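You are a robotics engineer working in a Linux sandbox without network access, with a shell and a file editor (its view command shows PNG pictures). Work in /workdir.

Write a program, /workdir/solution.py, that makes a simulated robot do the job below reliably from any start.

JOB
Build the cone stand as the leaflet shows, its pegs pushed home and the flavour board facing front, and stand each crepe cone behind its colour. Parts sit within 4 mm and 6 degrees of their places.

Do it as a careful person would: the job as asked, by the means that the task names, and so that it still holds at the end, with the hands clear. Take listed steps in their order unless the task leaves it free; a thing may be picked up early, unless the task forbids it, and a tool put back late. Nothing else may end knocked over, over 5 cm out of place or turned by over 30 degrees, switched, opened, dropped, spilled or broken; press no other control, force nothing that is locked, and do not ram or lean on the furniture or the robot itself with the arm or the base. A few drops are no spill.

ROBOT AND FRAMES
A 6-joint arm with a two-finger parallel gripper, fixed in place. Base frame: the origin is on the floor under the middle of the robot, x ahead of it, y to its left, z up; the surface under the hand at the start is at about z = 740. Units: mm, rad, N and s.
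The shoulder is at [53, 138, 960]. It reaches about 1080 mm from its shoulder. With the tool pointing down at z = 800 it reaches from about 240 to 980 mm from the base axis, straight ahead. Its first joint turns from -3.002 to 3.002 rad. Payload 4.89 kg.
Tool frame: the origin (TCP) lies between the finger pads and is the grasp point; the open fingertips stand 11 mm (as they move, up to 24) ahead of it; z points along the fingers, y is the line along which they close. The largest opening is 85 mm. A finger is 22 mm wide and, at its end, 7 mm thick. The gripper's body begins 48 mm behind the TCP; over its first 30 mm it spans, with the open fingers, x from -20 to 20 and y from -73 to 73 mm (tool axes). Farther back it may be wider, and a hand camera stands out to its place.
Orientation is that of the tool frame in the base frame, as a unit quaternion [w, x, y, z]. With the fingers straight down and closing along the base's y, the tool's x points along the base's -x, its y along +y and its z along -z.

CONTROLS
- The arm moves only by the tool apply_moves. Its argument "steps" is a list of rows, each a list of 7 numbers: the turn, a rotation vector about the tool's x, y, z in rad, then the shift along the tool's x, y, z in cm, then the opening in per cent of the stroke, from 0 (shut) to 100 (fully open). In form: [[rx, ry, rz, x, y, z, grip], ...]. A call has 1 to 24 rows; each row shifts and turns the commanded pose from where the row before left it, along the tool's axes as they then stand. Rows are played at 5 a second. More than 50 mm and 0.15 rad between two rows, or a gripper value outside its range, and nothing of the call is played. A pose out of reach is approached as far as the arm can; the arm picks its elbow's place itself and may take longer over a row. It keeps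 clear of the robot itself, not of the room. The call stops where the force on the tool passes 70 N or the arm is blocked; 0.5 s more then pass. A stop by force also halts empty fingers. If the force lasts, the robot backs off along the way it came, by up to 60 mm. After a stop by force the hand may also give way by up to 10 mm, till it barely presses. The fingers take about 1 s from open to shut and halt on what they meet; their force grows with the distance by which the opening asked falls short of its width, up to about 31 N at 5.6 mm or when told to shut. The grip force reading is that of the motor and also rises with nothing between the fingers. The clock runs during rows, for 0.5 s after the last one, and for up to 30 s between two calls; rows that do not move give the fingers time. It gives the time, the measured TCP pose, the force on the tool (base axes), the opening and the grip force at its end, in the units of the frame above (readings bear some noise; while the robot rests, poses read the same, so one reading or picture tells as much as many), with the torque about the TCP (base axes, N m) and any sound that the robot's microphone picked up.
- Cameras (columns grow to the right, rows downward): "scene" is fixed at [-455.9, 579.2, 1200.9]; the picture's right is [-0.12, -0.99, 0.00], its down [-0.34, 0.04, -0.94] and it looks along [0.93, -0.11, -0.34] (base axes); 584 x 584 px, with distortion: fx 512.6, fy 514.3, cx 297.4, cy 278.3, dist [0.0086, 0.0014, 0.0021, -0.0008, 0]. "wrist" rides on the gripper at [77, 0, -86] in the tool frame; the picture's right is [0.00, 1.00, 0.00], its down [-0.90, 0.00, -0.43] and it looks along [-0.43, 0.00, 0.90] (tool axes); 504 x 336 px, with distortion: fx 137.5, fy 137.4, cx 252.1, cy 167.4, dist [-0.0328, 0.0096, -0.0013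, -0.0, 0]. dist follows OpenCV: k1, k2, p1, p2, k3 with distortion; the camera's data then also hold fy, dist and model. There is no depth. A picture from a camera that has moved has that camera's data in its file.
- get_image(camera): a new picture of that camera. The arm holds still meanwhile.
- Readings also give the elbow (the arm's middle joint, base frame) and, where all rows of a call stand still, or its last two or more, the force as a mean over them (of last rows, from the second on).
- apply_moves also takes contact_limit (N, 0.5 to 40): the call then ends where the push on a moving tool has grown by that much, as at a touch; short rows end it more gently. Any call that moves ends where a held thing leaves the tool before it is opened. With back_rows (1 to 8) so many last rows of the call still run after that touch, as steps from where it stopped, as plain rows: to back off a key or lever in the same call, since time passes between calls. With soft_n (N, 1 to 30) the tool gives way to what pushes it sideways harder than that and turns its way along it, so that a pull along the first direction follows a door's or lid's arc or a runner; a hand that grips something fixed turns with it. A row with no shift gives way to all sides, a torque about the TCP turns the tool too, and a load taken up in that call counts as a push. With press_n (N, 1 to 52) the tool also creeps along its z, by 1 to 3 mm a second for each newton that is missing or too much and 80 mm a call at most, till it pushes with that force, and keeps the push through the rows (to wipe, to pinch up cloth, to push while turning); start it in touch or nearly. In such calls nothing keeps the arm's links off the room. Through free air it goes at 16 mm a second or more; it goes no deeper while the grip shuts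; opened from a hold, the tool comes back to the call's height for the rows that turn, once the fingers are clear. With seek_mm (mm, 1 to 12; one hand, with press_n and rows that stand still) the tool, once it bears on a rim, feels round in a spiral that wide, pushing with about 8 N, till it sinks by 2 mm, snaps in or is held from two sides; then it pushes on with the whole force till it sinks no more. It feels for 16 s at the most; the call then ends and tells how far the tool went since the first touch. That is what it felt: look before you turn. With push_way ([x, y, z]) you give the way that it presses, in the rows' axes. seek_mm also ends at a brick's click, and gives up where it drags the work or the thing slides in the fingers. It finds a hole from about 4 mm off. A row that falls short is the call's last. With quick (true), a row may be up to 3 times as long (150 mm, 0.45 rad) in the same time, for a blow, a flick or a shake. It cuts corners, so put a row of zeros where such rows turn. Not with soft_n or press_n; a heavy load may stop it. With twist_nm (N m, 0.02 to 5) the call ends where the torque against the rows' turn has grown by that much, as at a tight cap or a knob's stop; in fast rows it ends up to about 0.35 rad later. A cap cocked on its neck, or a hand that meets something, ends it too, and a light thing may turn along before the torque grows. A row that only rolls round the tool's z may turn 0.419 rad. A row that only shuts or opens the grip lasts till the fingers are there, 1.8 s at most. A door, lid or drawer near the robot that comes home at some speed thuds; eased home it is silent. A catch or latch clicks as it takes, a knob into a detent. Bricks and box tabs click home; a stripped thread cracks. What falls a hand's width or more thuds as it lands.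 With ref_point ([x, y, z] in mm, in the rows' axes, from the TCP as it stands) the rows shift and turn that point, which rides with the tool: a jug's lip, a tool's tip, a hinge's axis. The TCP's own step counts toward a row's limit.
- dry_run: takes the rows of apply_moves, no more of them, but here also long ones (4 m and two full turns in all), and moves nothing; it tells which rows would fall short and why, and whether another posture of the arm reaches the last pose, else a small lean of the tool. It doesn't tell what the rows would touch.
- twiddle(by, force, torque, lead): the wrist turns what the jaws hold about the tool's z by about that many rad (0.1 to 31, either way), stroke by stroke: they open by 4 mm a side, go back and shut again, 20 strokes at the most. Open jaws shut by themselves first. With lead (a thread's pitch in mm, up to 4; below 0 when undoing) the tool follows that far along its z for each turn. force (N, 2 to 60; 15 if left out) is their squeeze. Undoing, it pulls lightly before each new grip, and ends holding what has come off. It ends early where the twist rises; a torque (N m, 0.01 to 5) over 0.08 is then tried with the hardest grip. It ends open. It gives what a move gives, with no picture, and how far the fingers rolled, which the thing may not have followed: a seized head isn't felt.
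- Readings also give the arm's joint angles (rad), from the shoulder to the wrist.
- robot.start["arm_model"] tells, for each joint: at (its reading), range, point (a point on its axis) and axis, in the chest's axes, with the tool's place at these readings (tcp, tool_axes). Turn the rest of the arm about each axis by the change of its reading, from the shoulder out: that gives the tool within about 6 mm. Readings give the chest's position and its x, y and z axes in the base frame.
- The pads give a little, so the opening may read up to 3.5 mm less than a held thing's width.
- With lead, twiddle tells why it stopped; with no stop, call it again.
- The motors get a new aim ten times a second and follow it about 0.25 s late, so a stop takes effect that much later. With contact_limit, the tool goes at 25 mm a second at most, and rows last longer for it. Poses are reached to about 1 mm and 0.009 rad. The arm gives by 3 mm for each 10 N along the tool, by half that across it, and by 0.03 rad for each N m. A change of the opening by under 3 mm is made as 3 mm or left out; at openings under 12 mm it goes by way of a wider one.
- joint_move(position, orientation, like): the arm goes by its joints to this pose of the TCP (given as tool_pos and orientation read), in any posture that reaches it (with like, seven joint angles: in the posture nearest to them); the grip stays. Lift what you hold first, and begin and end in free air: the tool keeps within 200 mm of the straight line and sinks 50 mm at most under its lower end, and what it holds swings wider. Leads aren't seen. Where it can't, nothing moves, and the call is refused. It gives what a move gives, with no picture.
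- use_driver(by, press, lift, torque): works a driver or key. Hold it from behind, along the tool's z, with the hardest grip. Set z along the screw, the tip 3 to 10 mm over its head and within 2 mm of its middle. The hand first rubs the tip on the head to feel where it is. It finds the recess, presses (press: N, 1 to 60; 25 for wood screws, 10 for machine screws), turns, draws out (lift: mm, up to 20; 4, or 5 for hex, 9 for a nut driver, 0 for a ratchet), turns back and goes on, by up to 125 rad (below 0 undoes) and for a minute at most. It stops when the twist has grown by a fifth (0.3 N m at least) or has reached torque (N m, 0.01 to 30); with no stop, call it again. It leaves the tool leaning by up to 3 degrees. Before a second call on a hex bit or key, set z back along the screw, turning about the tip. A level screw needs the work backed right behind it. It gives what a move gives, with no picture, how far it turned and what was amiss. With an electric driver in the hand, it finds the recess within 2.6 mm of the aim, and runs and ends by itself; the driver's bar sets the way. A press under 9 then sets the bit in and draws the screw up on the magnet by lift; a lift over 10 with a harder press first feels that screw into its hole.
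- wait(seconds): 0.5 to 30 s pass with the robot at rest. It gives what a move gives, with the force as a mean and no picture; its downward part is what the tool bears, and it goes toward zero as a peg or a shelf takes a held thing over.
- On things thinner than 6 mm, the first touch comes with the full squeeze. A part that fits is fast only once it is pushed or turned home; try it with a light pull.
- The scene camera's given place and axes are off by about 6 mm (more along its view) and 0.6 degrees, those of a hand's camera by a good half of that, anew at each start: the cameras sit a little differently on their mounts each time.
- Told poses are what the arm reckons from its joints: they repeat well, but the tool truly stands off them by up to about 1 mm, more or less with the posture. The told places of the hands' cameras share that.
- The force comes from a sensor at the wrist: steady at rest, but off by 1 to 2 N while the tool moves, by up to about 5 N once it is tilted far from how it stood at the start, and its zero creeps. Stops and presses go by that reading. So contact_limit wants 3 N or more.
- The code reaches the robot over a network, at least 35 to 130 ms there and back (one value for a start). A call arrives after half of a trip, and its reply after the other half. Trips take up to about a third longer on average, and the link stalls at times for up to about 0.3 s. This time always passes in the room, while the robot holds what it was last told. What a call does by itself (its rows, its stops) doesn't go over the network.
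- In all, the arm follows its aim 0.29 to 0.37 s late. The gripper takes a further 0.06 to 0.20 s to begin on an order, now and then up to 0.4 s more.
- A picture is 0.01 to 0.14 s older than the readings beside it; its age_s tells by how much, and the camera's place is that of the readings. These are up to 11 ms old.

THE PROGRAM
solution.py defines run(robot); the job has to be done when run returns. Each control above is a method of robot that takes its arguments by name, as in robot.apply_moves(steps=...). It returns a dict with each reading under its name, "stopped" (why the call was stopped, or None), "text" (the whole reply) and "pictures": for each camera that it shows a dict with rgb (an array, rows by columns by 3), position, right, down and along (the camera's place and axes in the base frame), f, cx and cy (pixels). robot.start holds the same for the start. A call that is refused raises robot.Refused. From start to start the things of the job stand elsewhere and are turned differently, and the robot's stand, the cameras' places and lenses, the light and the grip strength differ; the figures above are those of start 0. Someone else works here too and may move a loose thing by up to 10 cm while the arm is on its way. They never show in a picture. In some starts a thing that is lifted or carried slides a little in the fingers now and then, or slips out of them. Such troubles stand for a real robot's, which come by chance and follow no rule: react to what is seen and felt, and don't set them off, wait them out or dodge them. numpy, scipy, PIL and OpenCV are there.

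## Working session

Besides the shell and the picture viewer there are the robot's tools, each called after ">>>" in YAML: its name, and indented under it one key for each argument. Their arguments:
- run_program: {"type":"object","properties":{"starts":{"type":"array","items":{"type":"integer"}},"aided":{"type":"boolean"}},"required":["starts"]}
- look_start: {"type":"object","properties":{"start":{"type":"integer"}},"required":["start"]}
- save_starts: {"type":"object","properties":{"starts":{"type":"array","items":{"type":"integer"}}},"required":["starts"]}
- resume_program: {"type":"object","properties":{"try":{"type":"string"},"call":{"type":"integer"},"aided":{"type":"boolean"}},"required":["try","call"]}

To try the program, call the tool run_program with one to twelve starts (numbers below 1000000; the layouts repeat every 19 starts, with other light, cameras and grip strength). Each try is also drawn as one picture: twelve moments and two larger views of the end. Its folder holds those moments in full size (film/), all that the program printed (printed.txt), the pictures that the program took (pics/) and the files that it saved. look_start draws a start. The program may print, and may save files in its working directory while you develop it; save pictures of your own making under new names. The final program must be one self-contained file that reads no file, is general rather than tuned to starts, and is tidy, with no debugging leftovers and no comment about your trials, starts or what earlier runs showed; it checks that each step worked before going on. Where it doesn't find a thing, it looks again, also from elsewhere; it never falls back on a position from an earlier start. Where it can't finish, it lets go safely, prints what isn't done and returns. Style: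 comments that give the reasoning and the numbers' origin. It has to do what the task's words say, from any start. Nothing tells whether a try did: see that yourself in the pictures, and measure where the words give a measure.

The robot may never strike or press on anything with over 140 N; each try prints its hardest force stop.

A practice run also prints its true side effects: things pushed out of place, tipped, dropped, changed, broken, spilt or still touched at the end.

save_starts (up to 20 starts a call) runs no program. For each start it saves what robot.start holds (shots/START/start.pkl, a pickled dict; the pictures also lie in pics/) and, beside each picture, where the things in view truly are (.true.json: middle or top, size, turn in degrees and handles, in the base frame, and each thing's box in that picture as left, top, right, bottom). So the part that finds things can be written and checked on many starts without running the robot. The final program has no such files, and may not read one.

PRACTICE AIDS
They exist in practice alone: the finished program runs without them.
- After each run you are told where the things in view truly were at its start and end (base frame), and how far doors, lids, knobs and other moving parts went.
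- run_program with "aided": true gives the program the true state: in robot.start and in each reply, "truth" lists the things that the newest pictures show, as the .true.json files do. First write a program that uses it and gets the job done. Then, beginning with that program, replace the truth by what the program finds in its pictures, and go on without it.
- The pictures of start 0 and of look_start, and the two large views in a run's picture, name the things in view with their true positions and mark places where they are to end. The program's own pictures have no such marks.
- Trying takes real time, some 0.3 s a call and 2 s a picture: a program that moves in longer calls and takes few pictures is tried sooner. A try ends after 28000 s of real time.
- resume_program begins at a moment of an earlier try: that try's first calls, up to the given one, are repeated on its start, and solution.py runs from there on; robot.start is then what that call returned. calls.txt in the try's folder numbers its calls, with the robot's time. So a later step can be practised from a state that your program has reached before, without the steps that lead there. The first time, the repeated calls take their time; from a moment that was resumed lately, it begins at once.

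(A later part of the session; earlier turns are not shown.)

```bash
cd /workdir && cat src/b_vision.py
```

```text
# --------------------------------------------------------------------------------- pictures

def tool_pose(reading):
    w, x, y, z = reading["orientation"]
    return pose(reading["tool_pos"], Rotation.from_quat([x, y, z, w]).as_rotvec())


class Mount:
    """Where the hand camera sits on the tool: as told, and the error of that."""

    def __init__(self):
        self.samples = []
        self.told = np.eye(4)
        self.error = np.eye(4)
        self.green = (-.3, -.3, 4.5)  # the table's colour, till a picture has shown it

    def learn(self, tool, camera):
        # The tool's orientation is read to three decimals only, so several are averaged.
        if len(self.samples) < 12:
            self.samples.append(inv(tool) @ camera)
            self.told = blend(self.samples)


class View:
    """One picture of the hand camera with all that is needed to project into it."""
    hands = {}

    def __init__(self, picture, reading, mount):
        self.rgb = np.asarray(picture["rgb"], np.float32)
        self.mount = mount
        axes = np.array([picture["right"], picture["down"], picture["along"]], float).T
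        self.told = pose(picture["position"], Rotation.from_matrix(axes).as_rotvec())
        mount.learn(tool_pose(reading), self.told)
        self.focus = np.array([picture["f"], picture.get("fy", picture["f"])])
        # The told centre counts from the picture's corner, indices from a pixel's middle.
        self.centre = np.array([picture["cx"], picture["cy"]]) - .5
        self.dist = np.array(picture.get("dist", np.zeros(5)), float)
        opening = int(round(np.clip(reading["width"], 0, 85)))
        if opening not in View.hands:
            View.hands[opening] = hand_shape(opening)
        self.hand = View.hands[opening]
        self.layers = None

    @property
    def camera(self):
        return self.told @ self.mount.error

    @property
    def tool(self):
        return self.told @ inv(self.mount.told)

    @property
    def eye(self):
        return self.camera[:3, 3]

    def pixels(self, points, camera=None):
        """Projects base-frame points; those behind or far beside the lens land outside."""
        local = put(inv(self.camera if camera is None else camera), points)
        depth = np.maximum(local[..., 2], 1e-3)
        x, y = (local[..., 0] / depth).clip(-4, 4), (local[..., 1] / depth).clip(-4, 4)
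        k1, k2, p1, p2, k3 = self.dist
        r2 = x * x + y * y
        gain = 1 + r2 * (k1 + r2 * (k2 + r2 * k3))
        bent = np.stack([x * gain + 2 * p1 * x * y + p2 * (r2 + 2 * x * x),
                         y * gain + p1 * (r2 + 2 * y * y) + 2 * p2 * x * y], -1)
        return np.where(local[..., 2:] > 10, bent * self.focus + self.centre, -99.)

    def shows(self, points, things=(), margin=6):
        """Which points are in the picture and hidden neither by the hand nor by the things."""
        uv = self.pixels(points)
        size = np.array(self.rgb.shape[1::-1])
        seen = ((uv > margin) & (uv < size - margin)).all(1)
        for shape, at in [(self.hand, self.tool)] + [(t.shape, t.at) for t in things]:
            if seen.any():
                back = inv(at)
                seen[seen] = ~shape.hides(put(back, points[seen]), put(back, self.eye))
        return seen

    def colours(self):
        """Maps of how well each pixel fits each material, and of where the hand is not.

        Colours are log ratios taken against the green table in the same picture, which
        cancels the exposure and the colour cast."""
        if self.layers is None:
            log = np.log(cv2.GaussianBlur(self.rgb, (0, 0), .6) + 4)
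            red, blue, light = log[..., 0] - log[..., 1], log[..., 2] - log[..., 1], log[..., 1]
            table = (red < -.08) & (blue < -.1) & (light > np.percentile(light, 90) - 1.2)
            if table.sum() > 1500:
                self.mount.green = [np.median(c[table]) for c in (red, blue, light)]
            red, blue, light = (c - g for c, g in zip((red, blue, light), self.mount.green))

            def over(value, low, high):
                return np.clip((value - low) / (high - low), 0, 1)

            # Where the red channel is at its limit, lit wood looks paler than it is.
            glare = over(log[..., 0], np.log(235), np.log(255))
            wood = (over(red + .15 * glare, .22, .34) * over(red, .9, .7)
                    * over(blue - .07 * glare, .03, -.05))
            self.layers = {
                "free": self.unhidden(),
                "green": (over(red + .15 * glare, .24, .14) * over(blue, .25, .15)
                          * over(light, -1.6, -1.1)),
                "wood": wood * over(light, -1.5, -1),
                "pale": wood * over(light, -.15, .15),
                "walnut": (over(red, .28, .37) * over(blue, -.16, -.06) * over(light, .25, .05)
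                           * over(light, -1.3, -.9)),
                "white": (over(red, .08, .16) * over(red, .42, .34) * over(blue, -.06, .04)
                          * over(blue, .4, .3) * over(light, -.1, .3)),
                "blue": over(blue - red, .25, .5) * over(blue, .15, .35),
                "tint": np.dstack([red, blue, light])}
        return self.layers

    def rays(self):
        """The lines of sight of every fourth pixel, in the base frame."""
        rows, columns = self.rgb.shape[:2]
        grid = np.stack(np.meshgrid(np.arange(1.5, columns, 4), np.arange(1.5, rows, 4)), -1)
        flat = (grid - self.centre) / self.focus
        r2 = (flat ** 2).sum(2, keepdims=True)
        flat /= 1 + r2 * (self.dist[0] + r2 * self.dist[1])
        return np.dstack([flat, np.ones_like(r2)]) @ self.camera[:3, :3].T

    def widened(self, coarse):
        """A mask over the rays, shrunk by one of them and brought to the picture's size."""
        return cv2.resize(cv2.erode(coarse.astype(np.float32), np.ones((3, 3))),
                          self.rgb.shape[1::-1])

    def unhidden(self):
        far = put(inv(self.tool), self.eye + 300 * self.rays())
        hidden = self.hand.hides(far.reshape(-1, 3), put(inv(self.tool), self.eye))
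        return self.widened(~hidden.reshape(far.shape[:2]))

    def sample(self, layer, points):
        uv = self.pixels(points).astype(np.float32)
        if uv.ndim == 2:
            return self.sample(layer, np.asarray(points)[None])[0]
        return cv2.remap(self.colours()[layer], uv[..., 0], uv[..., 1], cv2.INTER_LINEAR)

    def edges_near(self, points, directions, reach):
        """For points on a shape's edges: the picture's best edge within reach (pixels) of
        each, the normal along which it was sought, and how much it can be trusted."""
        uv = self.pixels(points)
        along = self.pixels(points + .5 * directions) - uv
        along /= norm(along, 1)[:, None] + 1e-9
        normal = np.c_[-along[:, 1], along[:, 0]]
        steps = np.arange(-reach - 2, reach + 2.01, .25)
        strip = (uv[:, None, None] + steps[:, None, None] * normal[:, None, None]
                 + np.array([-1., 0, 1])[:, None] * along[:, None, None])
        strip = strip.reshape(len(uv), -1, 2).astype(np.float32)
        profile = cv2.remap(self.rgb, strip[..., 0], strip[..., 1], cv2.INTER_CUBIC)
        profile = profile.reshape(len(uv), len(steps), 3, 3).mean(2)
        slope = 4 * norm(gaussian_filter1d(profile, 1.8, axis=1, order=1), 2)
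        peak = np.zeros_like(slope)
        peak[:, 1:-1] = (slope[:, 1:-1] >= slope[:, :-2]) & (slope[:, 1:-1] > slope[:, 2:])
        # Near edges are preferred, lest a strong neighbour take the place of a weak one.
        merit = (peak * (abs(steps) <= reach) * np.minimum(slope, 45)
                 * np.exp(-.5 * (steps / (.6 * reach)) ** 2))
        i, k = np.arange(len(uv)), merit.argmax(1).clip(1, len(steps) - 2)
        left, mid, right = slope[i, k - 1], slope[i, k], slope[i, k + 1]
        between = (.5 * (left - right) / np.minimum(left - 2 * mid + right, -1e-6)).clip(-1, 1)
        # The grain makes slopes of about 4 grey levels a pixel.
        trust = np.where(merit.max(1) > 0, ((mid - 4) / 18).clip(0, 1), 0)
        return uv + (steps[k] + .25 * between)[:, None] * normal, normal, trust


# ---------------------------------------------------------------------------- fitting edges

# How far each kind of fit may move a pose: mm along, then rad about, the thing's own axes.
ON_TABLE, ANY_WAY = (8, 8, 0, 0, 0, .15), (6, 6, 6, .1, .1, .1)
COARSE = (5, 4, 3, 2, 1.5, 1.5)  # pixels within which edges are sought, round by round


def match(view, thing, others, reach):
    """The thing's visible edge points in its own frame, and what the picture shows there."""
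    rows = thing.shape.edges(put(inv(thing.at), view.eye))
    rows = rows[rows[:, 0, 2] >= thing.sunk - .01]
    seen = view.shows(put(thing.at, rows[:, 0] + .45 * rows[:, 2]),
                      [thing] + [t for t in others if t is not thing])
    rows = rows[seen]
    if not len(rows):
        return None
    found = view.edges_near(put(thing.at, rows[:, 0]), rows[:, 1] @ thing.at[:3, :3].T,
                            max(reach, 1.5 * thing.shape.rough))
    return (rows[:, 0], *found)


def solve(misses, trust, start, leeway, reach):
    """One robust Gauss-Newton step for misses(x), held toward x = 0 by the leeway."""
    leeway = np.asarray(leeway, float)
    free = np.flatnonzero(leeway)
    miss = misses(start)
    slopes = np.stack([(misses(start + 1e-4 * np.eye(len(start))[i]) - miss) / 1e-4
                       for i in free], 1)
    pull = leeway[free] ** -2
    step = np.zeros(len(free))
    for _ in range(8):
        weight = trust / (1 + ((miss + slopes @ step) / (.25 * reach)) ** 2)
        step = np.linalg.solve(slopes.T @ (slopes * weight[:, None]) + np.diag(pull),
                               -slopes.T @ (weight * miss) - pull * start[free])
    result = start.copy()
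    result[free] += step
    return result


def agreement(group, views, others=()):
    """The share of the things' visible edge points that have an edge within 0.7 pixel."""
    hits = []
    for view, thing in itertools.product(views, group):
        found = match(view, thing, [*group, *others], 1.5)
        if found:
            points, uv, normal, trust = found
            miss = ((view.pixels(put(thing.at, points)) - uv) * normal).sum(1)
            hits.append((abs(miss) < .7 * thing.shape.rough) & (trust > .15))
    return float(np.concatenate(hits).mean()) if sum(map(len, hits)) > 15 else 0.


def fit(group, views, others=(), leeway=ON_TABLE, reaches=COARSE, frame=None):
    """Moves a group of things as one till their edges lie on the pictures', and returns the
    agreement. The leeway counts along the frame's axes, by default the first thing's."""
    frame = group[0].at if frame is None else frame
    seats = [inv(frame) @ thing.at for thing in group]
    x = np.zeros(6)
    for reach in reaches:
        found = [(view, seat, match(view, thing, [*group, *others], reach))
                 for view in views for thing, seat in zip(group, seats)]
        found = [(view, put(seat, f[0]), *f[1:]) for view, seat, f in found if f]
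        if not found:
            return 0.

        def misses(x):
            at = frame @ pose(x[:3], x[3:])
            return np.concatenate([((view.pixels(put(at, points)) - uv) * normal).sum(1)
                                   for view, points, uv, normal, _ in found])

        x = solve(misses, np.concatenate([f[4] for f in found]), x, leeway,
                  reach * group[0].shape.rough)
        for thing, seat in zip(group, seats):
            thing.at = frame @ pose(x[:3], x[3:]) @ seat
    return agreement(group, views, others)


def calibrate(mount, views, things, others):
    """Finds the camera's true mount and the table's height from flat things that were seen
    with the hand turned and tilted in several ways. Returns the change of that height."""
    error, starts = mount.error, [t.at for t in things]
    # The mount is told to about 4 mm and 0.007 rad, the table's height to a few mm.
    leeway = [5] * 3 + [.01] * 3 + [3] + [10, 10, .1] * len(things)

    def unpack(x):
        return (error @ pose(x[:3], x[3:6]),
                [at @ level((dx, dy, x[6]), turn)
                 for at, (dx, dy, turn) in zip(starts, x[7:].reshape(-1, 3))])

    x = np.zeros(len(leeway))
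    for reach in (7, 7, 6, 5, 4, 3, 2, 1.5, 1.5):
        found = [(view, i, match(view, thing, others, reach))
                 for view in views for i, thing in enumerate(things)]
        found = [(view, i, *f) for view, i, f in found if f]

        def misses(x):
            trial, ats = unpack(x)
            return np.concatenate([
                ((view.pixels(put(ats[i], points), view.told @ trial) - uv) * normal).sum(1)
                for view, i, points, uv, normal, _ in found])

        x = solve(misses, np.concatenate([f[5] for f in found]), x, leeway, reach)
        mount.error, ats = unpack(x)
        for thing, at in zip(things, ats):
            thing.at = at
    return x[6]


# ------------------------------------------------------------------------ finding by colour

def patch(length, width, x=0., y=0.):
    return [oblong(x, y, length, width)]


def border(length, width, gap, depth, x=0., y=0.):
    return [oblong(x, y, length + 2 * (gap + depth), width + 2 * (gap + depth)),
            oblong(x, y, length + 2 * gap, width + 2 * gap)]


def ring(inner, outer):
    return [circle(0, 0, outer), circle(0, 0, inner)]


def cheek_signs():
    signs = [(z, "wood", .5, patch(6, 130)) for z in (40, 75)]
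    for z, y, length in ((SHOULDERS[0], -60, 18), (SHOULDERS[0], -12, 20), (122, -TENON_Y, 20),
                         (SHOULDERS[1], 12, 20), (SHOULDERS[1], 60, 18), (162, TENON_Y, 20)):
        signs += [(z, "pale", .25, patch(6, length, 0, y)),
                  (z, "pale", -.25, [oblong(0, y, 26, length), oblong(0, y, 14, length)])]
    return signs


class Kind:
    """How a kind of part is known from above. Each sign is a height over the part's foot, a
    material, a weight and the area in which that material is wanted (or, below 0, not)."""

    def __init__(self, name, shape, foot, sunk, cell, turns, symmetry, apart, least, signs):
        self.name, self.shape, self.foot, self.sunk, self.cell = name, shape, foot, sunk, cell
        self.yaws = np.arange(turns) * 2 * np.pi / symmetry / turns
        self.apart, self.least, self.signs = apart, least, signs
        self.radius = max(norm(s[3][0], 1).max() for s in signs)


SHELF_HOLES = [circle(x, 0, 17) for x in (-HOLE_PITCH, 0, HOLE_PITCH)]
KINDS = {kind.name: kind for kind in (
    Kind("plinth", PLINTH, 0, 0, 4, 60, 2, 150, .4,
         [(PLINTH_TOP, "walnut", 1, patch(276, 176)),
          (PLINTH_TOP, "walnut", -.7, border(280, 180, 4, 14))]),
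    Kind("shelf", SHELF, 0, 0, 3, 90, 2, 50, .5,
         [(SHELF_THICK, "pale", 1, patch(286, 52) + SHELF_HOLES),
          (SHELF_THICK, "pale", -.6, border(290, 56, 2, 10))]
         + [(SHELF_THICK, "pale", -.2, [circle(x, 0, 13)]) for x in (-HOLE_PITCH, 0, HOLE_PITCH)]),
    Kind("cheek", CHEEK, 4, 17, 2, 120, 1, 30, 1., cheek_signs()),
    Kind("board", BOARD, 4, 17, 2, 90, 2, 100, .35,
         [(BOARD_HEIGHT, "white", 1, patch(176, 6)),
          (BOARD_HEIGHT, "white", -.6, patch(176, 14, 0, 18)),
          (BOARD_HEIGHT, "white", -.6, patch(176, 14, 0, -18)),
          (BOARD_HEIGHT, "white", -.3, border(180, 8, 3, 12)),
          (25, "green", -1, patch(170, 5))]),
    Kind("peg", PEG, 0, 0, 1.5, 36, 1, 30, .7,
         [(15, "blue", .5, patch(14, 14, 10.5)), (7, "blue", .5, patch(17, 7, -8)),
          (10, "green", .5, border(37, 16, 10, 8)), (10, "white", -1, border(37, 16, 10, 8)),
          (7, "blue", -.6, [oblong(-11, 0, 20, 22), oblong(-9.5, 0, 17, 12)]),
          (10, "blue", -1, border(37, 16, 8, 12))]),
    Kind("leaflet", LEAFLET, 0, 0, 8, 60, 1, 200, .3,
         [(z, "green", -.5, patch(410, 20, 0, z * .56)) for z in (20, 70)]
         + [(z, "white", .5, patch(410, 20, 0, z * .56)) for z in (20, 70, 150)]
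         + [(20, "green", .3, patch(24, 24, x, 11)) for x in (-228, 228)]
         + [(0, "white", -.6, patch(410, 16, 0, -14))]),
    Kind("cone", CONE, 4.5, 70, 2, 1, 1, 45, .9,
         [(CONE.TOP - 6, "white", .7, [circle(0, 0, 8)]), (CONE.RIM, "wood", 1, ring(21, 25)),
          (CONE.RIM, "white", -.7, ring(20, 25)), (CONE.RIM, "wood", -.3, ring(29, 35)),
          (CONE.RIM - 30, "green", -1, [circle(0, 0, 18)])]))}


def find(kind, views, floor, centre, radius, count, yaws=None):
    """The best-looking places for a kind of part that stands on the height floor, within a
    square round centre: a list of (score, thing), the best first."""
    cell = kind.cell
    half = int((radius + kind.radius) / cell) + 1
    axis = np.arange(-half, half + 1) * cell
    grid = np.stack(np.meshgrid(centre[0] + axis, centre[1] + axis, [0.]), -1)[:, :, 0]
    n = cv2.getOptimalDFTSize(len(axis))
    size = int(kind.radius / cell) + 2
    layers = {}
    for z, material in {sign[:2] for sign in kind.signs}:
        points = grid + (floor + kind.foot + z) * UP
        total, weights = 0., 1e-3
        for view in views:
            # Steep views count most: in them things hide each other least.
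            ray = view.eye - points
            weight = view.sample("free", points) * (ray[..., 2] / norm(ray, 2)).clip(0) ** 6
            total, weights = total + weight * view.sample(material, points), weights + weight
        layers[z, material] = np.fft.rfft2((total / weights).astype(np.float32), (n, n))
    best = np.full((n, n), -9, np.float32)
    best_yaw = np.zeros((n, n), np.float32)
    for yaw in kind.yaws if yaws is None else yaws:
        masks = {key: np.zeros((2 * size + 1,) * 2, np.float32) for key in layers}
        for z, material, weight, loops in kind.signs:
            mask = np.zeros((2 * size + 1,) * 2, np.uint8)
            # The mask is drawn mirrored, as a product of spectra is a convolution.
            corners = [(size - loop @ level(0, yaw)[:2, :2].T / cell) * 16 for loop in loops]
            cv2.fillPoly(mask, [c.round().astype(np.int32) for c in corners], 255, cv2.LINE_AA, 4)
            masks[z, material] += weight * mask.astype(np.float32) / mask.sum()
        spectrum = sum(layers[key] * np.fft.rfft2(masks[key], (n, n)) for key in layers)
        score = np.roll(np.fft.irfft2(spectrum, (n, n)), (-size, -size), (0, 1))
        best_yaw[score > best] = yaw
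        best = np.maximum(best, score)
    best = best[:len(axis), :len(axis)]
    best[abs(grid[..., :2] - centre[:2]).max(2) > radius] = -9
    found = []
    while len(found) < count and best.max() > kind.least:
        i = np.unravel_index(best.argmax(), best.shape)
        at = level(grid[i] + (floor + kind.foot) * UP, float(best_yaw[i]))
        found.append((float(best[i]), Thing(kind.name, kind.shape, at, kind.sunk)))
        best[norm(grid - grid[i], 2) < kind.apart] = -9
    return found


# --------------------------------------------------------------------- finding fallen parts

class Ground:
    """A map of the table that tells where nothing stands but parts of the job."""
    CELL, HALF = 5., 300

    def __init__(self, views, height, parts):
        self.height = height
        axis = (np.arange(2 * self.HALF) - self.HALF + .5) * self.CELL
        self.grid = np.stack(np.meshgrid(axis, axis, [height], indexing="ij"), -1)[:, :, 0]
        green = np.max([v.sample("green", self.grid) * v.sample("free", self.grid)
                        for v in views], 0)
        self.bare = cv2.morphologyEx(np.uint8(green > .5) | self.covered(parts, 5),
                                     cv2.MORPH_OPEN, np.ones((3, 3)))

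    def cells(self, points):
        cells = (points[..., :2] / self.CELL + self.HALF).clip(0, 2 * self.HALF - 1).astype(int)
        return cells[..., 0], cells[..., 1]

    def covered(self, things, margin):
        mask = np.zeros(self.grid.shape[:2], np.uint8)
        for thing in things:
            cv2.fillConvexPoly(mask, cv2.convexHull(np.int32(self.cells(thing.skin)).T[:, ::-1]
                                                    .copy()), 1)
        return cv2.dilate(mask, np.ones((margin, margin)))

    def room(self, things):
        """For each cell, its distance from the table's edge and from all that stands on it."""
        free = self.bare * (1 - self.covered(things, 1))
        return self.CELL * cv2.distanceTransform(free, cv2.DIST_L2, 5)


MATERIALS = {"plinth": "walnut", "cheek": "wood", "shelf": "wood", "peg": "blue",
             "rack": "wood", "holder": "wood", "tray": "white"}


def novelty(view, name, things, ground):
    """For each pixel, how likely a part of this kind lies along its ray: 1 where the bare table
    should be seen and isn't, 0 where it is seen, and a half where nothing can be told."""
    layers, rays = view.colours(), view.rays()
    reach = (view.eye[2] - ground.height) / (-rays[..., 2:]).clip(.05)
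    likely = .5 + .5 * view.widened(ground.bare[ground.cells(view.eye + reach * rays)])
    for thing in sorted(things, key=lambda t: t.middle[2]):
        uv = view.pixels(thing.skin)
        uv = uv[uv[:, 0] != -99]
        if len(uv):
            mask = cv2.fillConvexPoly(np.zeros(likely.shape, np.uint8),
                                      cv2.convexHull(np.int32(uv.round())), 1)
            mask = cv2.dilate(mask, np.ones((3, 3))) > 0
            # On a known thing, only a colour other than its own is news.
            own = layers[MATERIALS[thing.name]][mask] if thing.name in MATERIALS else 1
            likely[mask] = .9 - .4 * own
    fits = .5 + .5 * layers[MATERIALS[name]] if name in MATERIALS else 1
    likely = (1 - layers["green"]) * (.5 + (likely - .5) * (2 * fits - 1))
    return np.float32(.5 + (likely - .5) * layers["free"])


def seek(thing, views, things, ground, centre, radius):
    """Poses of any kind in which the part fills space that all views show to be taken by
    something new: a list of (score, pose), the best first. Guesses that start from each way
    of lying, and from tumbled poses, are improved by random steps that get ever smaller."""
    shape, random = thing.shape, np.random.default_rng(0)
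    size = np.ptp(shape.skin, axis=0).max()
    cell = radius / 70
    axis = np.arange(-radius, radius, cell)
    heights = ground.height + np.arange(0, min(centre[2] - ground.height + radius, 240), cell)
    grid = np.stack(np.meshgrid(centre[0] + axis, centre[1] + axis, heights, indexing="ij"), -1)
    seen = []
    for view in views:
        uv = np.float32(view.pixels(grid.reshape(len(axis), -1, 3)))
        seen.append(cv2.remap(novelty(view, thing.name, things, ground), uv[..., 0], uv[..., 1],
                              cv2.INTER_LINEAR, borderValue=.5).reshape(grid.shape[:3]))
    # Views that tell nothing about a cell are left out of its mean.
    weights = abs(np.array(seen) - .5) + .05
    taken = np.pad(((weights * seen).sum(0) / weights.sum(0) + np.min(seen, 0).clip(0, .5) * 2
                    * np.mean(seen, 0)) / 2, 1)
    corner = grid[0, 0, 0] - cell
    points = shape.skin[random.choice(len(shape.skin), 150)] - shape.middle

    def score(turns, places):
        at = np.einsum("...ij,nj->...ni", turns, points) + places[..., None, :]
        index = np.round((at - corner) / cell).clip(0, np.array(taken.shape) - 1).astype(int)
        return taken[index[..., 0], index[..., 1], index[..., 2]].mean(-1)

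    rests = [level(0, yaw) @ rest for rest in RESTS[thing.name] + [np.eye(4)]
             for yaw in np.arange(8) * np.pi / 4]
    turns = np.array([m[:3, :3] for m in rests] + list(Rotation.random(32, random).as_matrix()))
    odds = np.exp(16 * taken[1:-1, 1:-1, 1:-1].astype(float)).ravel()
    places = grid.reshape(-1, 3)[random.choice(len(odds), (len(turns), 150), p=odds / odds.sum())]
    each = np.arange(len(turns))
    places = places[each, score(turns[:, None], places).argmax(1)]
    for stride in np.geomspace(.25, .015, 40):
        steps = stride * random.normal(size=(len(turns), 30, 6)) * (np.arange(30) > 0)[:, None]
        steps *= random.random(steps.shape) < .5
        tried = (Rotation.from_rotvec(steps[..., :3].reshape(-1, 3)).as_matrix()
                 .reshape(len(turns), -1, 3, 3) @ turns[:, None],
                 places[:, None] + steps[..., 3:] * size / 2)
        scores = score(*tried)
        turns, places = (t[each, scores.argmax(1)] for t in tried)
    found = []
    for i in np.argsort(-scores.max(1)):
        at = pose(places[i], Rotation.from_matrix(turns[i]).as_rotvec()) @ pose(-shape.middle)
        offsets = [thing.copy(at).offset(other) for _, other in found]
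        if all(norm(shift) > size / 10 or turn > .3 for shift, turn in offsets):
            found.append((float(scores[i].max()), at))
    return found
```

```bash
cd /workdir && cat src/c_arm.py && cat dev/hook.py
```

```text
# -------------------------------------------------------------------------------------- arm

DOWN = pose(turn=(0, np.pi, 0))


def down(place, yaw, tilt=0.):
    """The tool pointing down, with the camera on the side opposite to the heading yaw. A tilt
    about the closing line swings the fingers toward that heading."""
    return level(place, yaw) @ DOWN @ pose(turn=(0, -tilt, 0))


class Arm:
    """Moves the tool to poses of the base frame, and takes the hand camera's pictures."""
    ROLL_LIMIT = 3.02  # the last joint turns 3.054 rad either way
    BEND = .3  # rad that the elbow keeps from straight, where the arm gets slow and soft
    FOLDED = 230.  # the wrist comes no nearer to the shoulder than this
    GIRTH = 62.  # radius of a ball round each housing of the wrist

    def __init__(self, robot):
        self.robot, self.mount = robot, Mount()
        self.reading = robot.start
        self.aim = self.at
        self.opening = 85.
        self.least_width = -np.inf  # if the fingers are closer than this, their part is gone
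        self.random = np.random.default_rng(0)  # so that a repeated look is from elsewhere
        model = robot.start["arm_model"]
        points, axes = np.array(model["point"]), np.array(model["axis"])

        def between(a, b, axis):
            return norm(np.cross(b - a, axis))

        self.root = points[0] + robot.start["chest position"]
        self.offset = (points[5] - points[0]) @ axes[1]
        self.span = np.cos(self.BEND / 2) * (between(points[1], points[3], axes[1])
                                             + between(points[3], points[4], axes[1]))
        self.wrist = abs((points[6] - points[5]) @ axes[5])
        self.hand = between(points[5], np.array(model["tcp"]), axes[5])

    @property
    def at(self):
        return tool_pose(self.reading)

    @property
    def width(self):
        return self.reading["width"]

    @property
    def force(self):
        return np.array(self.reading["contact_force"])

    @property
    def torque(self):
        return np.array(self.reading["torque"])

    def posture(self, tool):
        """For a tool pose: the first joint's angle, the last one's, the reach to spare, and the
        middles of the wrist's housings and of the forearm's end."""
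        centre = tool[:3, 3] - self.hand * tool[:3, 2] - self.root
        swing = (np.arctan2(centre[1], centre[0])
                 - np.arcsin(min(self.offset / norm(centre[:2]), 1)))
        side = heading(swing + np.pi / 2)
        out = np.cross(tool[:3, 2], side)
        out /= norm(out)
        roll = np.arctan2(out @ tool[:3, 1], -out @ tool[:3, 0])
        end = centre - self.offset * side - self.wrist * out
        links = [centre, centre - self.wrist * out, end, end + 80 * (UP - heading(swing))]
        return swing, roll, self.span - norm(end), self.root + links

    def can_reach(self, tool):
        _, roll, spare, _ = self.posture(tool)
        return 0 < spare < self.span - self.FOLDED and abs(roll) < self.ROLL_LIMIT

    def pulled_in(self, tool):
        """The pose, drawn toward the robot as far as is needed to reach it."""
        inward = (self.root - tool[:3, 3]) * (1, 1, 0)
        for _ in range(200):
            if self.posture(tool)[2] > 0:
                break
            tool = shifted(tool, 3 * inward / norm(inward))
        return tool

    def split(self, tool):
        """The tool's heading, counted the way the last joint can go, and its tilt."""
        lean = Rotation.align_vectors(tool[:3, 2], -UP)[0].as_matrix()
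        upright = lean.T @ tool[:3, :3]
        swing, roll = self.posture(tool)[:2]
        yaw = swing - roll + wrap(np.arctan2(-upright[1, 0], -upright[0, 0]) - swing + roll)
        return yaw, Rotation.from_matrix(upright.T @ tool[:3, :3]).as_rotvec()

    def way(self, goal, step):
        """Poses along the straight way to the goal. Long ways start and end at half speed."""
        (yaw, tilt), (end_yaw, end_tilt) = self.split(self.aim), self.split(goal)
        line = goal[:3, 3] - self.aim[:3, 3]
        n = int(max(norm(line) / step, np.hypot(end_yaw - yaw, norm(end_tilt - tilt)) / .13)) + 1
        shares = np.r_[0, .5, np.ones(n - 1), .5] if step > 20 else np.r_[0, np.ones(n)]
        return [down(self.aim[:3, 3] + f * line, yaw + f * (end_yaw - yaw))
                @ pose(turn=tilt + f * (end_tilt - tilt)) for f in np.cumsum(shares) / n]

    def play(self, rows, **options):
        grip = float(np.clip(self.opening / .85, 0, 100))
        for i in range(0, len(rows), 24):
            steps = [[*map(float, row), grip] for row in rows[i:i + 24]]
            try:
                self.reading = self.robot.apply_moves(steps=steps, **options)
            except self.robot.Refused as refusal:
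                self.aim = self.at
                raise Trouble(f"a move was refused ({refusal})") from refusal
            gone = "left the tool" in (self.reading["stopped"] or "") or self.width < self.least_width
            if gone or self.reading["stopped"]:
                self.aim = self.at  # after a stop the robot goes on from where it stands
                if gone:
                    raise Dropped("the part slipped out of the fingers")
                return False
        return True

    def go(self, goal, step=40., rest=0, **options):
        """Moves straight to the goal, step mm a row. Tells whether it got there unstopped."""
        way = self.way(goal, step)
        changes = [inv(last) @ at for last, at in zip(way, way[1:])] + [np.eye(4)] * rest
        there = self.play([[*turn_of(c), *c[:3, 3] / 10] for c in changes], **options)
        miss = inv(goal) @ self.at
        if not there or norm(miss[:3, 3]) > 8 or norm(turn_of(miss)) > .04:
            self.aim = self.at
            return False
        # Rows are relative, so the reckoned aim is drawn toward the readings lest it drift;
        # only by a part, as a single reading may lie 0.5 mm or 0.0045 rad off the aim.
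        free = norm(miss[:3, 3]) < 1.5 or not options
        self.aim = goal @ pose(.3 * free * miss[:3, 3], .3 * free * turn_of(miss))
        return True

    def move(self, goal, **options):
        if not self.go(goal, **options):
            raise Trouble(f"a move was cut short ({self.reading['stopped']})")

    def by(self, motion, **options):
        """Moves the tool from where it stands by a motion given in the base frame."""
        self.aim = self.at
        return self.go(motion @ self.aim, **options)

    def centre(self, point, target):
        """Brings a point that rides on the tool to within 0.2 mm of the plumb line through the
        target. Steps under 1 mm are not followed, so each correction is made as a small hop."""
        for _ in range(5):
            miss = target - put(self.at, point)
            if norm(miss[:2]) < .2 and abs(miss[2]) < 1:
                break
            hop = np.array([miss + 4 * UP, 0 * UP, -4 * UP, 0 * UP]) @ self.at[:3, :3] / 10
            self.play(np.c_[0 * hop, hop])
        self.aim = self.at

    def grip(self, opening):
        self.opening = opening
        self.play([np.zeros(6)])
        return self.width

    def look(self):
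        picture = self.robot.get_image(camera="wrist")["pictures"]["wrist"]
        return View(picture, self.reading, self.mount)


# ---- development hooks (not part of the final program)
import pickle, time, traceback, base64
np.set_printoptions(suppress=True, precision=2, linewidth=200)
LOG = {'views': [], 'fits': [], 'points': [], 'text': []}
STATE = None; CALLS = [0]; JOB = []; EVENTS = []
def _f(x):
    if isinstance(x, (float, np.floating)): return '%.2f' % x if abs(x) > .1 else '%.3f' % x
    if isinstance(x, np.ndarray): return '[' + ' '.join(('%.1f' if abs(x).max() > .5 else '%.3f') % v for v in x.ravel()) + ']'
    if isinstance(x, list): return '(' + ' '.join(map(_f, x)) + ')'
    return str(x)
def trace(*a):
    line = ' '.join(map(_f, a)); LOG['text'].append(line)
    if a[0].isupper(): EVENTS.append(line[:90])
class Proxy:
    def __init__(s, r): s.r = r; s.Refused = r.Refused; s.start = STATE['start'] if STATE else r.start
    def __getattr__(s, n):
        def f(**k):
            CALLS[0] += 1; r = getattr(s.r, n)(**k)
            for l in r['text'].split('\n'):
                if any(w in l for w in ('sound', 'click', 'thud')): trace('heard', l[:100])
            if r.get('stopped') and 'contact_limit' not in k: trace('stopped', r['stopped'][:100])
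            return r
        return f
_look, _fit, _run = Arm.look, fit, run
_SH = {'plinth': PLINTH, 'cheek': CHEEK, 'shelf': SHELF, 'peg': PEG, 'board': BOARD, 'cone': CONE, 'rack': RACK, 'holder': HOLDER, 'tray': TRAY, 'leaflet': LEAFLET}
def _snap(ts): return [(t.name, t.at.copy(), t.sunk) for t in ts if t is not None]
def _plain(r): return {k: x for k, x in r.items() if k not in ('truth', 'pictures')}
def _enc(x):
    if isinstance(x, Thing): return ('T', {k: v for k, v in x.__dict__.items() if k != 'shape'}, [k for k, v in _SH.items() if v is x.shape][0])
    if isinstance(x, list): return [_enc(y) for y in x]
    return None if isinstance(x, Grip) else x
def _dec(x):
    if isinstance(x, tuple) and x and isinstance(x[0], str) and x[0] == 'T':
        t = Thing(x[1]['name'], _SH[x[2] if len(x) > 2 else x[1]['name']], None); t.__dict__.update(x[1]); return t
    if isinstance(x, list): return [_dec(y) for y in x]
    return x
def ground_of(p):
    g = Ground.__new__(Ground); g.height = p['bare'][0]; g.bare = np.unpackbits(p['bare'][1]).reshape(600, 600); axis = (np.arange(600) - 299.5) * 5
    g.grid = np.stack(np.meshgrid(axis, axis, [g.height], indexing='ij'), -1)[:, :, 0]; return g
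def checkpoint(job, tag):
    a = job.arm
    LOG['points'].append(dict(tag=tag, call=CALLS[0], view=len(LOG['views']), start=_plain(a.robot.start), mount=dict(a.mount.__dict__), aim=a.aim, opening=a.opening, reading=_plain(a.reading),
                              job={k: _enc(v) for k, v in job.__dict__.items() if k not in ('arm', '_again', 'ground', 'layovers')}, bare=job.ground and (job.ground.height, np.packbits(job.ground.bare))))
    trace('== point', len(LOG['points']) - 1, tag, 'call', CALLS[0], 't', a.reading['time_s'])
_survey, _do, _init, _search = Job.survey, Job.attempt, Job.__init__, Job.search
def __init__(self, robot):
    _init(self, robot); JOB.append(self)
    if STATE:
        a = self.arm; a.mount.__dict__.update(STATE['mount']); a.aim, a.opening, a.reading = STATE['aim'], STATE['opening'], STATE['reading']
        self.__dict__.update({k: _dec(v) for k, v in STATE['job'].items()}); CALLS[0] = STATE['call']; self.ground = ground_of(STATE)
def survey(self, *a):
    if not STATE or hasattr(self, '_again'): _survey(self, *a)
    self._again = 1
def do(self, step):
    checkpoint(self, STEPS[step][0]); return _do(self, step)
def search(self, thing):
    trace('searching', thing.name, thing.middle); _search(self, thing)
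    T = [t for t in LOG['views'][-1][2] or [] if thing.name in t['name'] and (thing.name != 'cone' or 'crepe' in t['name'])]
    if T: t = min(T, key=lambda t: norm(thing.middle - t['centre'])); trace('found', thing.middle, thing.at[2, :3], 'truth', t['centre'], t['tilt'])
Job.__init__, Job.survey, Job.attempt, Job.search = __init__, survey, do, search
def look(self):
    r = self.robot.get_image(camera='wrist')
    v = View(r['pictures']['wrist'], self.reading, self.mount); v.index = len(LOG['views'])
    LOG['views'].append((r['pictures']['wrist'], _plain(self.reading), r.get('truth')))
    LOG['mount'] = self.mount
    trace('#%d' % v.index)
    return v
Arm.look = look
def fit(group, views, others=(), leeway=ON_TABLE, reaches=COARSE, frame=None):
    a = _snap(group); q = _fit(group, views, others, leeway, reaches, frame)
    LOG['fits'].append(dict(views=[v.index for v in views], start=a, end=_snap(group), others=_snap(others), leeway=leeway, reaches=reaches, frame=frame, q=q))
    return q
def run(robot):
    t0 = time.process_time()
    try: _run(Proxy(robot))
    except Exception: trace('crash', traceback.format_exc()); print(traceback.format_exc()[-300:])
    finally:
        if JOB and JOB[0].plinth: checkpoint(JOB[0], 'end')
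        if 'mount' in LOG: LOG['mount'] = dict(LOG['mount'].__dict__)
        pickle.dump(LOG, open('log.pkl', 'wb'))
        open('trace.txt', 'w').write(''.join(l + (' ' if l[0] == '#' else '\n') for l in LOG['text']))
        print('built', len(JOB[0].built), 'cpu %.0f' % (time.process_time() - t0), '|'.join(EVENTS)[:500])
```

```bash
cd /workdir && cat src/d_scene.py
```

```text
# ------------------------------------------------------------------------------------ scene

PADS = pose((0, 0, 12))  # the point of the tool about which a held part swings
MIDDLE = np.array([480., 400.])  # of the area that the arm reaches on the table
COUNTS = {"shelf": 2, "cheek": 2, "board": 1, "peg": 4, "cone": 6}
FLAVOURS = ["red", "yellow", "brown"]
# Shares of edge points that agree. Right fits reach 0.65 to 0.95 and wrong ones mostly under
# 0.45, but a shelf that is off by one hole reaches 0.67.
SEEN, SURE = .55, .75
# How far a part may turn out to sit differently in the pads: mm across, along the closing line
# and down, then rad about these. A peg is too small for one picture to tell more than a slide.
PLAY = {"cheek": (4, .4, 4, .01, .04, .01), "shelf": (4, .4, 4, .002, .04, .002),
        "board": (4, .4, 4, .002, .04, .002), "cone": (4, .4, 4, .05, .04, .05),
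        "peg": (0, .4, 4, 0, 0, 0)}


def favourite(scores):
    """The index of the best score; the first, which stands for no change, wins a near tie."""
    return int(np.argmax(np.array(scores) - .03 * (np.arange(len(scores)) > 0)))


def tints(views, points, things):
    """The colours that the views show at the points, as rows of red, blue and light."""
    return np.vstack([view.sample("tint", points)[view.shows(points, things)] for view in views])


def share_out(names, red, yellow):
    """Gives each of some things one of the names, by how red and how yellow it looks."""
    merit = np.array([{"red": red, "yellow": yellow, "brown": 0 * red}[name] for name in names])
    return [names[i] for i in linear_sum_assignment(merit.T, maximize=True)[1]]


class Scene:
    """What is known of the table, and the looks and moves that keep it up to date."""
    HIGH = 255.  # over the table: the empty hand clears the back row of cones, at 216 mm

    def __init__(self, robot):
        self.arm = Arm(robot)
        self.table = 740.
        self.plinth, self.ground = None, None
        self.loose, self.built, self.fixtures = [], [], []
        self.holes = []  # of the tray, as the poses of the cones that stood in them
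        self.held, self.grip, self.hold = None, None, None  # hold: the part's pose in the tool

    @property
    def things(self):
        return [t for t in [self.plinth] + self.built + self.loose + self.fixtures
                if t and t.known]

    def without(self, thing):
        return [t for t in self.things if t is not thing]

    def obstacles(self, thing=None):
        return np.vstack([np.zeros((1, 3))] + [t.skin for t in self.without(thing)])

    def upright(self, thing):
        """Whether the part stands as the kit is laid out."""
        return (lean_of(thing.at) < .06
                and abs(thing.place[2] - self.table - KINDS[thing.name].foot) < 6)

    # ---------------------------------------------------------------------------- moving

    def gaps(self, tool, width, opening, points):
        """How far each box of the hand, and last the wrist, is from the points and the table."""
        links = self.arm.posture(tool)[3]
        wrist = min(cdist(links, points[::4]).min(), links[:, 2].min() - self.table)
        near = points[cdist(points, tool[None, :3, 3] - 90 * tool[:3, 2])[:, 0] < 180]
        return np.r_[box_gaps(hand_boxes(width, opening), tool, near, self.table),
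                     wrist - Arm.GIRTH]

    def headroom(self, goal):
        """The height at which the tool crosses to the goal, 20 mm clear of everything. A part is
        carried no higher than that, so that it hasn't far to fall."""
        arm, points, cell = self.arm, self.obstacles(), 5
        heights = np.full((600, 600), self.table, np.float32)
        np.maximum.at(heights, tuple((points[:, :2].T / cell + 300).astype(int)), points[:, 2])
        heights = cv2.dilate(heights, np.ones((9, 9)))
        moving = np.vstack([hand_points(arm.width), hand_points(arm.opening)]
                           + ([put(self.hold, self.held.shape.skin)] if self.held else []))
        ball = Arm.GIRTH * np.c_[circle(0, 0, .7, 8), -np.ones(8)]
        far = norm((goal - arm.aim)[:2, 3]) > 200
        needed = [self.table + self.HIGH * (far and not self.held)]
        for at in arm.way(goal, 15):
            points = np.vstack([put(at, moving), *(arm.posture(at)[3][:, None] + ball)])
            below = heights[tuple((points[:, :2].T / cell + 300).astype(int))]
            needed.append(at[2, 3] + (below - points[:, 2]).max() + 20)
        return max(needed)

    def travel(self, goal):
        """Rises, crosses over what is in the way, and comes down at the goal."""
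        arm = self.arm
        if norm((goal - arm.aim)[:2, 3]) > 15 or norm(turn_of(inv(goal) @ arm.aim)) > .15:
            height = self.headroom(goal)
            for end in (arm.aim, goal):
                if end[2, 3] < height:
                    arm.move(arm.pulled_in(shifted(end, (height - end[2, 3]) * UP)))
        arm.move(goal, rest=1)

    def look(self):
        view = self.arm.look()
        if self.held:
            self.held.at = view.tool @ self.hold
        return view

    def look_from(self, goal):
        self.travel(self.arm.pulled_in(goal))
        return self.look()

    def look_around(self, place, height, radius=115.):
        """Pictures from four sides of a place, with the camera this high over the table or as
        much higher as keeps the hand 20 mm clear. It sits 77 mm beside and 86 mm over the TCP."""
        arm, points, views = self.arm, self.obstacles(), []
        if not self.held:
            arm.opening = 85.
        swing = arm.posture(down(place, 0))[0] + arm.random.uniform(-.3, .3)
        for yaw in swing + np.array([-2.3, -.77, .77, 2.3]):
            tool = arm.pulled_in(down((*(place + (77 - radius) * heading(yaw))[:2],
                                       self.table + height - 86), yaw))
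            while self.gaps(tool, 0, 85, points).min() < 20:
                tool = arm.pulled_in(shifted(tool, 10 * UP))
            views.append(self.look_from(tool))
        return views

    def overview(self, shift=0.):
        """Pictures of the whole table from high above; a shift gives other points of view."""
        return [self.look_from(down((r - 600 * abs(shift)) * heading(az + shift)
                                    + (self.table + 360) * UP, az + 3 * shift, tilt))
                for az, r, tilt in ((0, 640, 0), (.44, 600, 0), (.87, 600, 0), (1.31, 640, 0),
                                    (1.22, 760, .26), (.73, 720, .26), (.26, 780, .26))]

    # ------------------------------------------------------------------------- surveying

    def survey(self):
        """Finds the parts that aren't known yet, their holders, the leaflet and the bare table.
        It looks up to three times, from other places each time."""
        views = []
        for shift in (0, .2, -.2):
            views += self.overview(shift)
            if not self.plinth:
                self.calibrate(find(KINDS["plinth"], views, self.table, MIDDLE, 620, 2))
            if self.plinth and all([self.discover(name, views) for name in COUNTS]):
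                break
        if not self.plinth:
            raise Trouble("the plinth was not found")
        self.ground = Ground(views, self.table, [self.plinth] + self.loose)
        if self.fixtures:
            return
        self.fixtures = [t for _, t in find(KINDS["leaflet"], views, self.table, MIDDLE, 620, 1)]
        self.holes = [t.at for t in self.loose if t.name == "cone"]
        for kind, name, shape in (("cheek", "rack", RACK), ("board", "holder", HOLDER),
                                  ("cone", "tray", TRAY)):
            parts = [t for t in self.loose if t.name == kind]
            if parts:
                places = np.array([t.place[:2] for t in parts])
                row = np.linalg.svd(places - places.mean(0))[2][0]
                yaw = np.arctan2(row[1], row[0]) if kind == "cone" else yaw_of(parts[0].at)
                self.fixtures.append(Thing(name, shape, level((*places.mean(0), self.table), yaw)))

    def calibrate(self, candidates):
        """Looks at the plinth in four postures, which gives the camera's true mount, the
        table's height, and the side of the plinth that has the board's groove."""
        arm = self.arm
        for _, plinth in candidates:
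            swing = arm.posture(down(plinth.place, 0))[0]
            views = [self.look_from(shifted(down(plinth.place + 255 * UP, swing + turn, tilt),
                                            (50 - 280 * tilt) * heading(swing + turn)))
                     for turn, tilt in ((-1.9, 0), (0, .3), (0, -.45), (1.9, 0))]
            # It may have been moved since the overview.
            found = find(KINDS["plinth"], views, self.table, plinth.place, 130, 1)
            trials = []
            for at in turned(found[0][1].at if found else plinth.at, 2):
                arm.mount.error = np.eye(4)
                trial = plinth.copy(at)
                fit([trial], views[1:3])
                calibrate(arm.mount, views, [trial], [])
                trials.append((min(agreement([trial], [view]) for view in views), trial,
                               arm.mount.error))
            trace("calibration", [t[0] for t in trials])
            score, plinth, arm.mount.error = max(trials, key=lambda t: t[0])
            if score > SEEN:
                self.plinth, self.table = plinth, plinth.place[2]
                return
            arm.mount.error = np.eye(4)

    def is_taken(self, trial, thing=None):
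        """Whether a known part of the same kind lies where much of this one is thought to."""
        return any(other.name == trial.name
                   and np.mean(KDTree(other.skin).query(trial.skin)[0] < 4) > .4
                   for other in self.without(thing))

    def discover(self, name, views):
        """Adds parts of this kind that aren't known yet. Tells whether all are known now."""
        def missing():
            return COUNTS[name] - sum(t.name == name for t in self.built + self.loose)

        if missing():
            for _, thing in find(KINDS[name], views, self.table, MIDDLE, 620, COUNTS[name] + 3):
                score = fit([thing], views, self.things)
                trace("discover", name, score, thing.place)
                if missing() and score > .5 and not self.is_taken(thing):
                    self.loose.append(thing)
        return not missing()

    # ------------------------------------------------------------------------- following

    def spot(self, thing, views):
        """Measures a loose part anew, and seeks it nearby if it isn't where it was."""
        others = self.without(thing)
        best = thing.copy()
        score = fit([best], views, others, frame=level(thing.middle))
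        for radius in (40, 130) if self.upright(thing) else ():
            for _, trial in find(KINDS[thing.name], views, self.table, thing.place, radius, 3):
                # A board looks alike both ways round, but is hardly turned far when it is moved.
                if thing.name == "board":
                    trial.at = min(turned(trial.at, 2), key=lambda at: thing.offset(at)[1])
                agrees = fit([trial], views, others)
                if agrees > score + .05 and not self.is_taken(trial, thing):
                    best, score = trial, agrees
            if score > SURE:
                break
        trace("spot", thing.name, score, best.middle - thing.middle)
        if score > SEEN:
            thing.at = best.at
        return score > SEEN

    def settled(self, thing):
        """The part laid down exactly, if it lies on the table in nearly one of its ways."""
        for rest in RESTS[thing.name]:
            change = thing.at @ inv(rest)
            if lean_of(change) < .15 and abs(change[2, 3] - self.table) < 5:
                return thing.copy(level((*thing.middle[:2], self.table), yaw_of(change)) @ rest)
        return None

    def locate(self, thing, views, centre, radius):
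        """Finds a part that may lie in any way within a square round the centre."""
        others, trials = self.without(thing), []
        for filled, at in seek(thing, views, others, self.ground, centre, radius)[:10]:
            trial = Thing(thing.name, thing.shape, at)
            score = fit([trial], views, others, ANY_WAY, frame=level(trial.middle))
            if thing.name == "shelf" and trial.at[2, 2] < 0:
                trial.at = trial.at @ pose(SHELF_THICK * UP, np.pi * X)
            if thing.name == "cone":  # its x is made to point down, as in its way of lying
                trial.at = trial.at @ level(0, np.arctan2(-trial.at[2, 1], -trial.at[2, 0]))
            trials.append((score, filled, trial))
            trial = self.settled(trial)
            if trial:
                trials.append((fit([trial], views, others, frame=level(trial.middle)) + .04,
                               filled, trial))
        trials = [t for t in trials if t[0] > SEEN and not self.is_taken(t[2], thing)]
        trials.sort(key=lambda t: -t[0] - t[1])
        trace("locate", thing.name, *[np.r_[s, f, t.middle, t.at[2, :3]] * (100, 100, 1, 1, 1, 1, 1, 1) for s, f, t in trials[:3]])
        if trials:
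            thing.at, thing.sunk, thing.known = trials[0][2].at, 0., True
        return bool(trials)

    def search(self, thing):
        """Looks for a part that has fallen or been moved: round the place where it was last,
        then all over the table. Where it is found, it is measured from close by."""
        size = np.ptp(thing.shape.skin, axis=0).max()
        last = np.r_[thing.middle[:2], self.table + 60]
        for nearby in (True, False):
            thing.known = False
            views = self.look_around(last, 360) if nearby else self.overview()
            self.see_stand(views)
            if nearby:
                places = [last]
            else:
                places = [np.r_[MIDDLE + (x, y), last[2]] for x in (-300, 0, 300)
                          for y in (-300, 0, 300)]
            for place in sorted(places, key=lambda p: norm(p - last)):
                if self.locate(thing, views, place, 170 + size / 2):
                    close = self.look_around(thing.middle,
                                             thing.middle[2] - self.table + 130 + size / 2)
                    self.see_stand(close)
                    if self.locate(thing, close, thing.middle, 30 + size * .7):
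                        if thing.name == "board":
                            self.read_board(thing, close)
                        return
                    thing.known = False
        raise Trouble(f"the {thing.name} was not found")

    def see_stand(self, views):
        """Measures the stand anew, and seeks it nearby if it has been moved."""
        frame = [self.plinth] + [t for t in self.built if t.name in ("cheek", "shelf")]
        others = [t for t in self.things if t not in frame] + [self.held] * bool(self.held)
        if min(norm(view.eye - self.plinth.place) for view in views) > 450:
            return False

        def attempt(at):
            change = at @ inv(self.plinth.at)
            group = [t.copy(change @ t.at) for t in frame]
            return fit(group, views, others, (8, 8, 1, 0, 0, .1)), group[0].at

        score, at = attempt(self.plinth.at)
        if score < SEEN:
            guesses = [at for _, t in find(KINDS["plinth"], views, self.table, at[:3, 3], 130, 1)
                       for at in turned(t.at, 2)]
            guesses += [at @ level((x, y, 0), yaw) for x in (-15, 0, 15) for y in (-15, 0, 15)
                        for yaw in (-.07, 0, .07)]
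            score, at = max([(score, at)] + [attempt(g) for g in guesses], key=lambda a: a[0])
        change = at @ inv(self.plinth.at)
        trace("stand", score, (inv(self.plinth.at) @ at)[:3, 3], turn_of(change)[2])
        if score > SEEN:
            for thing in [self.plinth] + self.built:
                thing.at = change @ thing.at
        return score > SEEN

    def square(self):
        """Flat pads leave a held part no offset along, and no turn but about, the closing line."""
        across = self.hold[:3, :3] @ self.grip.tool[:3, 1]
        skew = Rotation.align_vectors([0, 1, 0], across)[0].as_rotvec()
        self.hold = PADS @ pose(turn=skew) @ inv(PADS) @ self.hold
        self.hold[1, 3] -= (self.hold @ self.grip.tool @ PADS)[1, 3]

    def see_held(self, view):
        """Measures the part in the fingers. It may have slid down in them, or swung."""
        thing, play = self.held, PLAY[self.held.name]
        before = self.hold  # trace
        self.square()
        # A frame between the pads, with its y along the closing line and its z downward.
        pads = view.tool @ PADS
        pads = pads @ pose(turn=np.arctan2(-pads[2, 0], -pads[2, 2]) * Y)

        def trial(slid, swung):
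            return thing.copy(pads @ pose(slid * UP, swung * Y) @ inv(pads) @ view.tool @ self.hold)

        def best_of(trials, leeway):
            scores = [fit([t], [view], self.things, leeway, (3, 2, 1.5, 1.5), pads) for t in trials]
            return max(scores), trials[favourite(scores)]

        score, best = best_of([trial(slid, swung) for slid in (0, 4, 8, 12)
                               for swung in ((0, .05, -.05) if play[4] else (0,))], play)
        if score < SURE and play[4]:
            wider = [trial(slid, swung) for slid in (0, 5, 10, 15)
                     for swung in np.arange(-1.6, 1.6, .04)]
            wider.sort(key=lambda t: -agreement([t], [view], self.things))
            other = best_of(wider[:8], (*play[:4], .04, play[5]))
            if other[0] > max(score, SEEN) + .12:
                score, best = other
                trace("SWUNG", thing.name, score)
        if score > SEEN:
            self.hold = inv(view.tool) @ best.at
        if thing.name == "peg":  # the pads centre it better than the camera does
            self.square()
        thing.at = view.tool @ self.hold
        d = inv(PADS) @ self.hold @ inv(before) @ PADS  # trace
        trace("held", score, d[:3, 3], turn_of(d), (inv(PADS) @ self.hold @ self.grip.tool @ PADS)[:3, 3])

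    # --------------------------------------------------------------------------- colours

    def read_board(self, board, views):
        """Turns the board's pose so that its print is at the front and upright, and notes the
        colours. Each patch is about 50 mm wide, between 25 and 53 mm up."""
        # The blank back is even; on the front, yellow has far less blue than the others.
        board.colour, contrast = None, .2
        for at in turned(board.at, 2) + turned(board.at @ pose(BOARD_HEIGHT * UP, np.pi * X), 2):
            patches = [tints(views, put(at, [(x + dx, -4.6, z) for dx in range(-15, 16, 5)
                                             for z in (36, 41, 46)]), [board] + self.things)
                       for x in (-58, 0, 58)]
            if min(map(len, patches)) > 9:
                red, blue, _ = np.transpose([np.median(p, 0) for p in patches])
                trace("patches", red, blue)
                if np.ptp(blue) > contrast:
                    best, board.colour, contrast = at, share_out(FLAVOURS, red, -blue), np.ptp(blue)
        if board.colour:
            board.at = best

    def read_cones(self, cones, views):
        """Notes the cones' colours by the fruit round the cream. Against the table, only the red
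        fruit is redder than 1, and only the yellow has no parts darker than -0.55."""
        fruit = np.vstack([np.c_[circle(0, 0, r), np.full(24, CONE.RIM + 1)] for r in (13, 16, 19)])
        seen = [tints(views, put(cone.at, fruit), ()) for cone in cones]
        if min(map(len, seen)) < 50:
            return
        names = FLAVOURS * 2
        for other in self.built + self.loose:
            if other.name == "cone" and other not in cones:
                names.remove(other.colour)
        red = np.array([np.quantile(s[:, 0], .9) for s in seen]) - 1
        yellow = np.array([np.quantile(s[:, 2], .2) for s in seen]) + .55
        trace("fruit", red, yellow)
        for cone, colour in zip(cones, share_out(names, red, yellow)):
            cone.colour = colour
```

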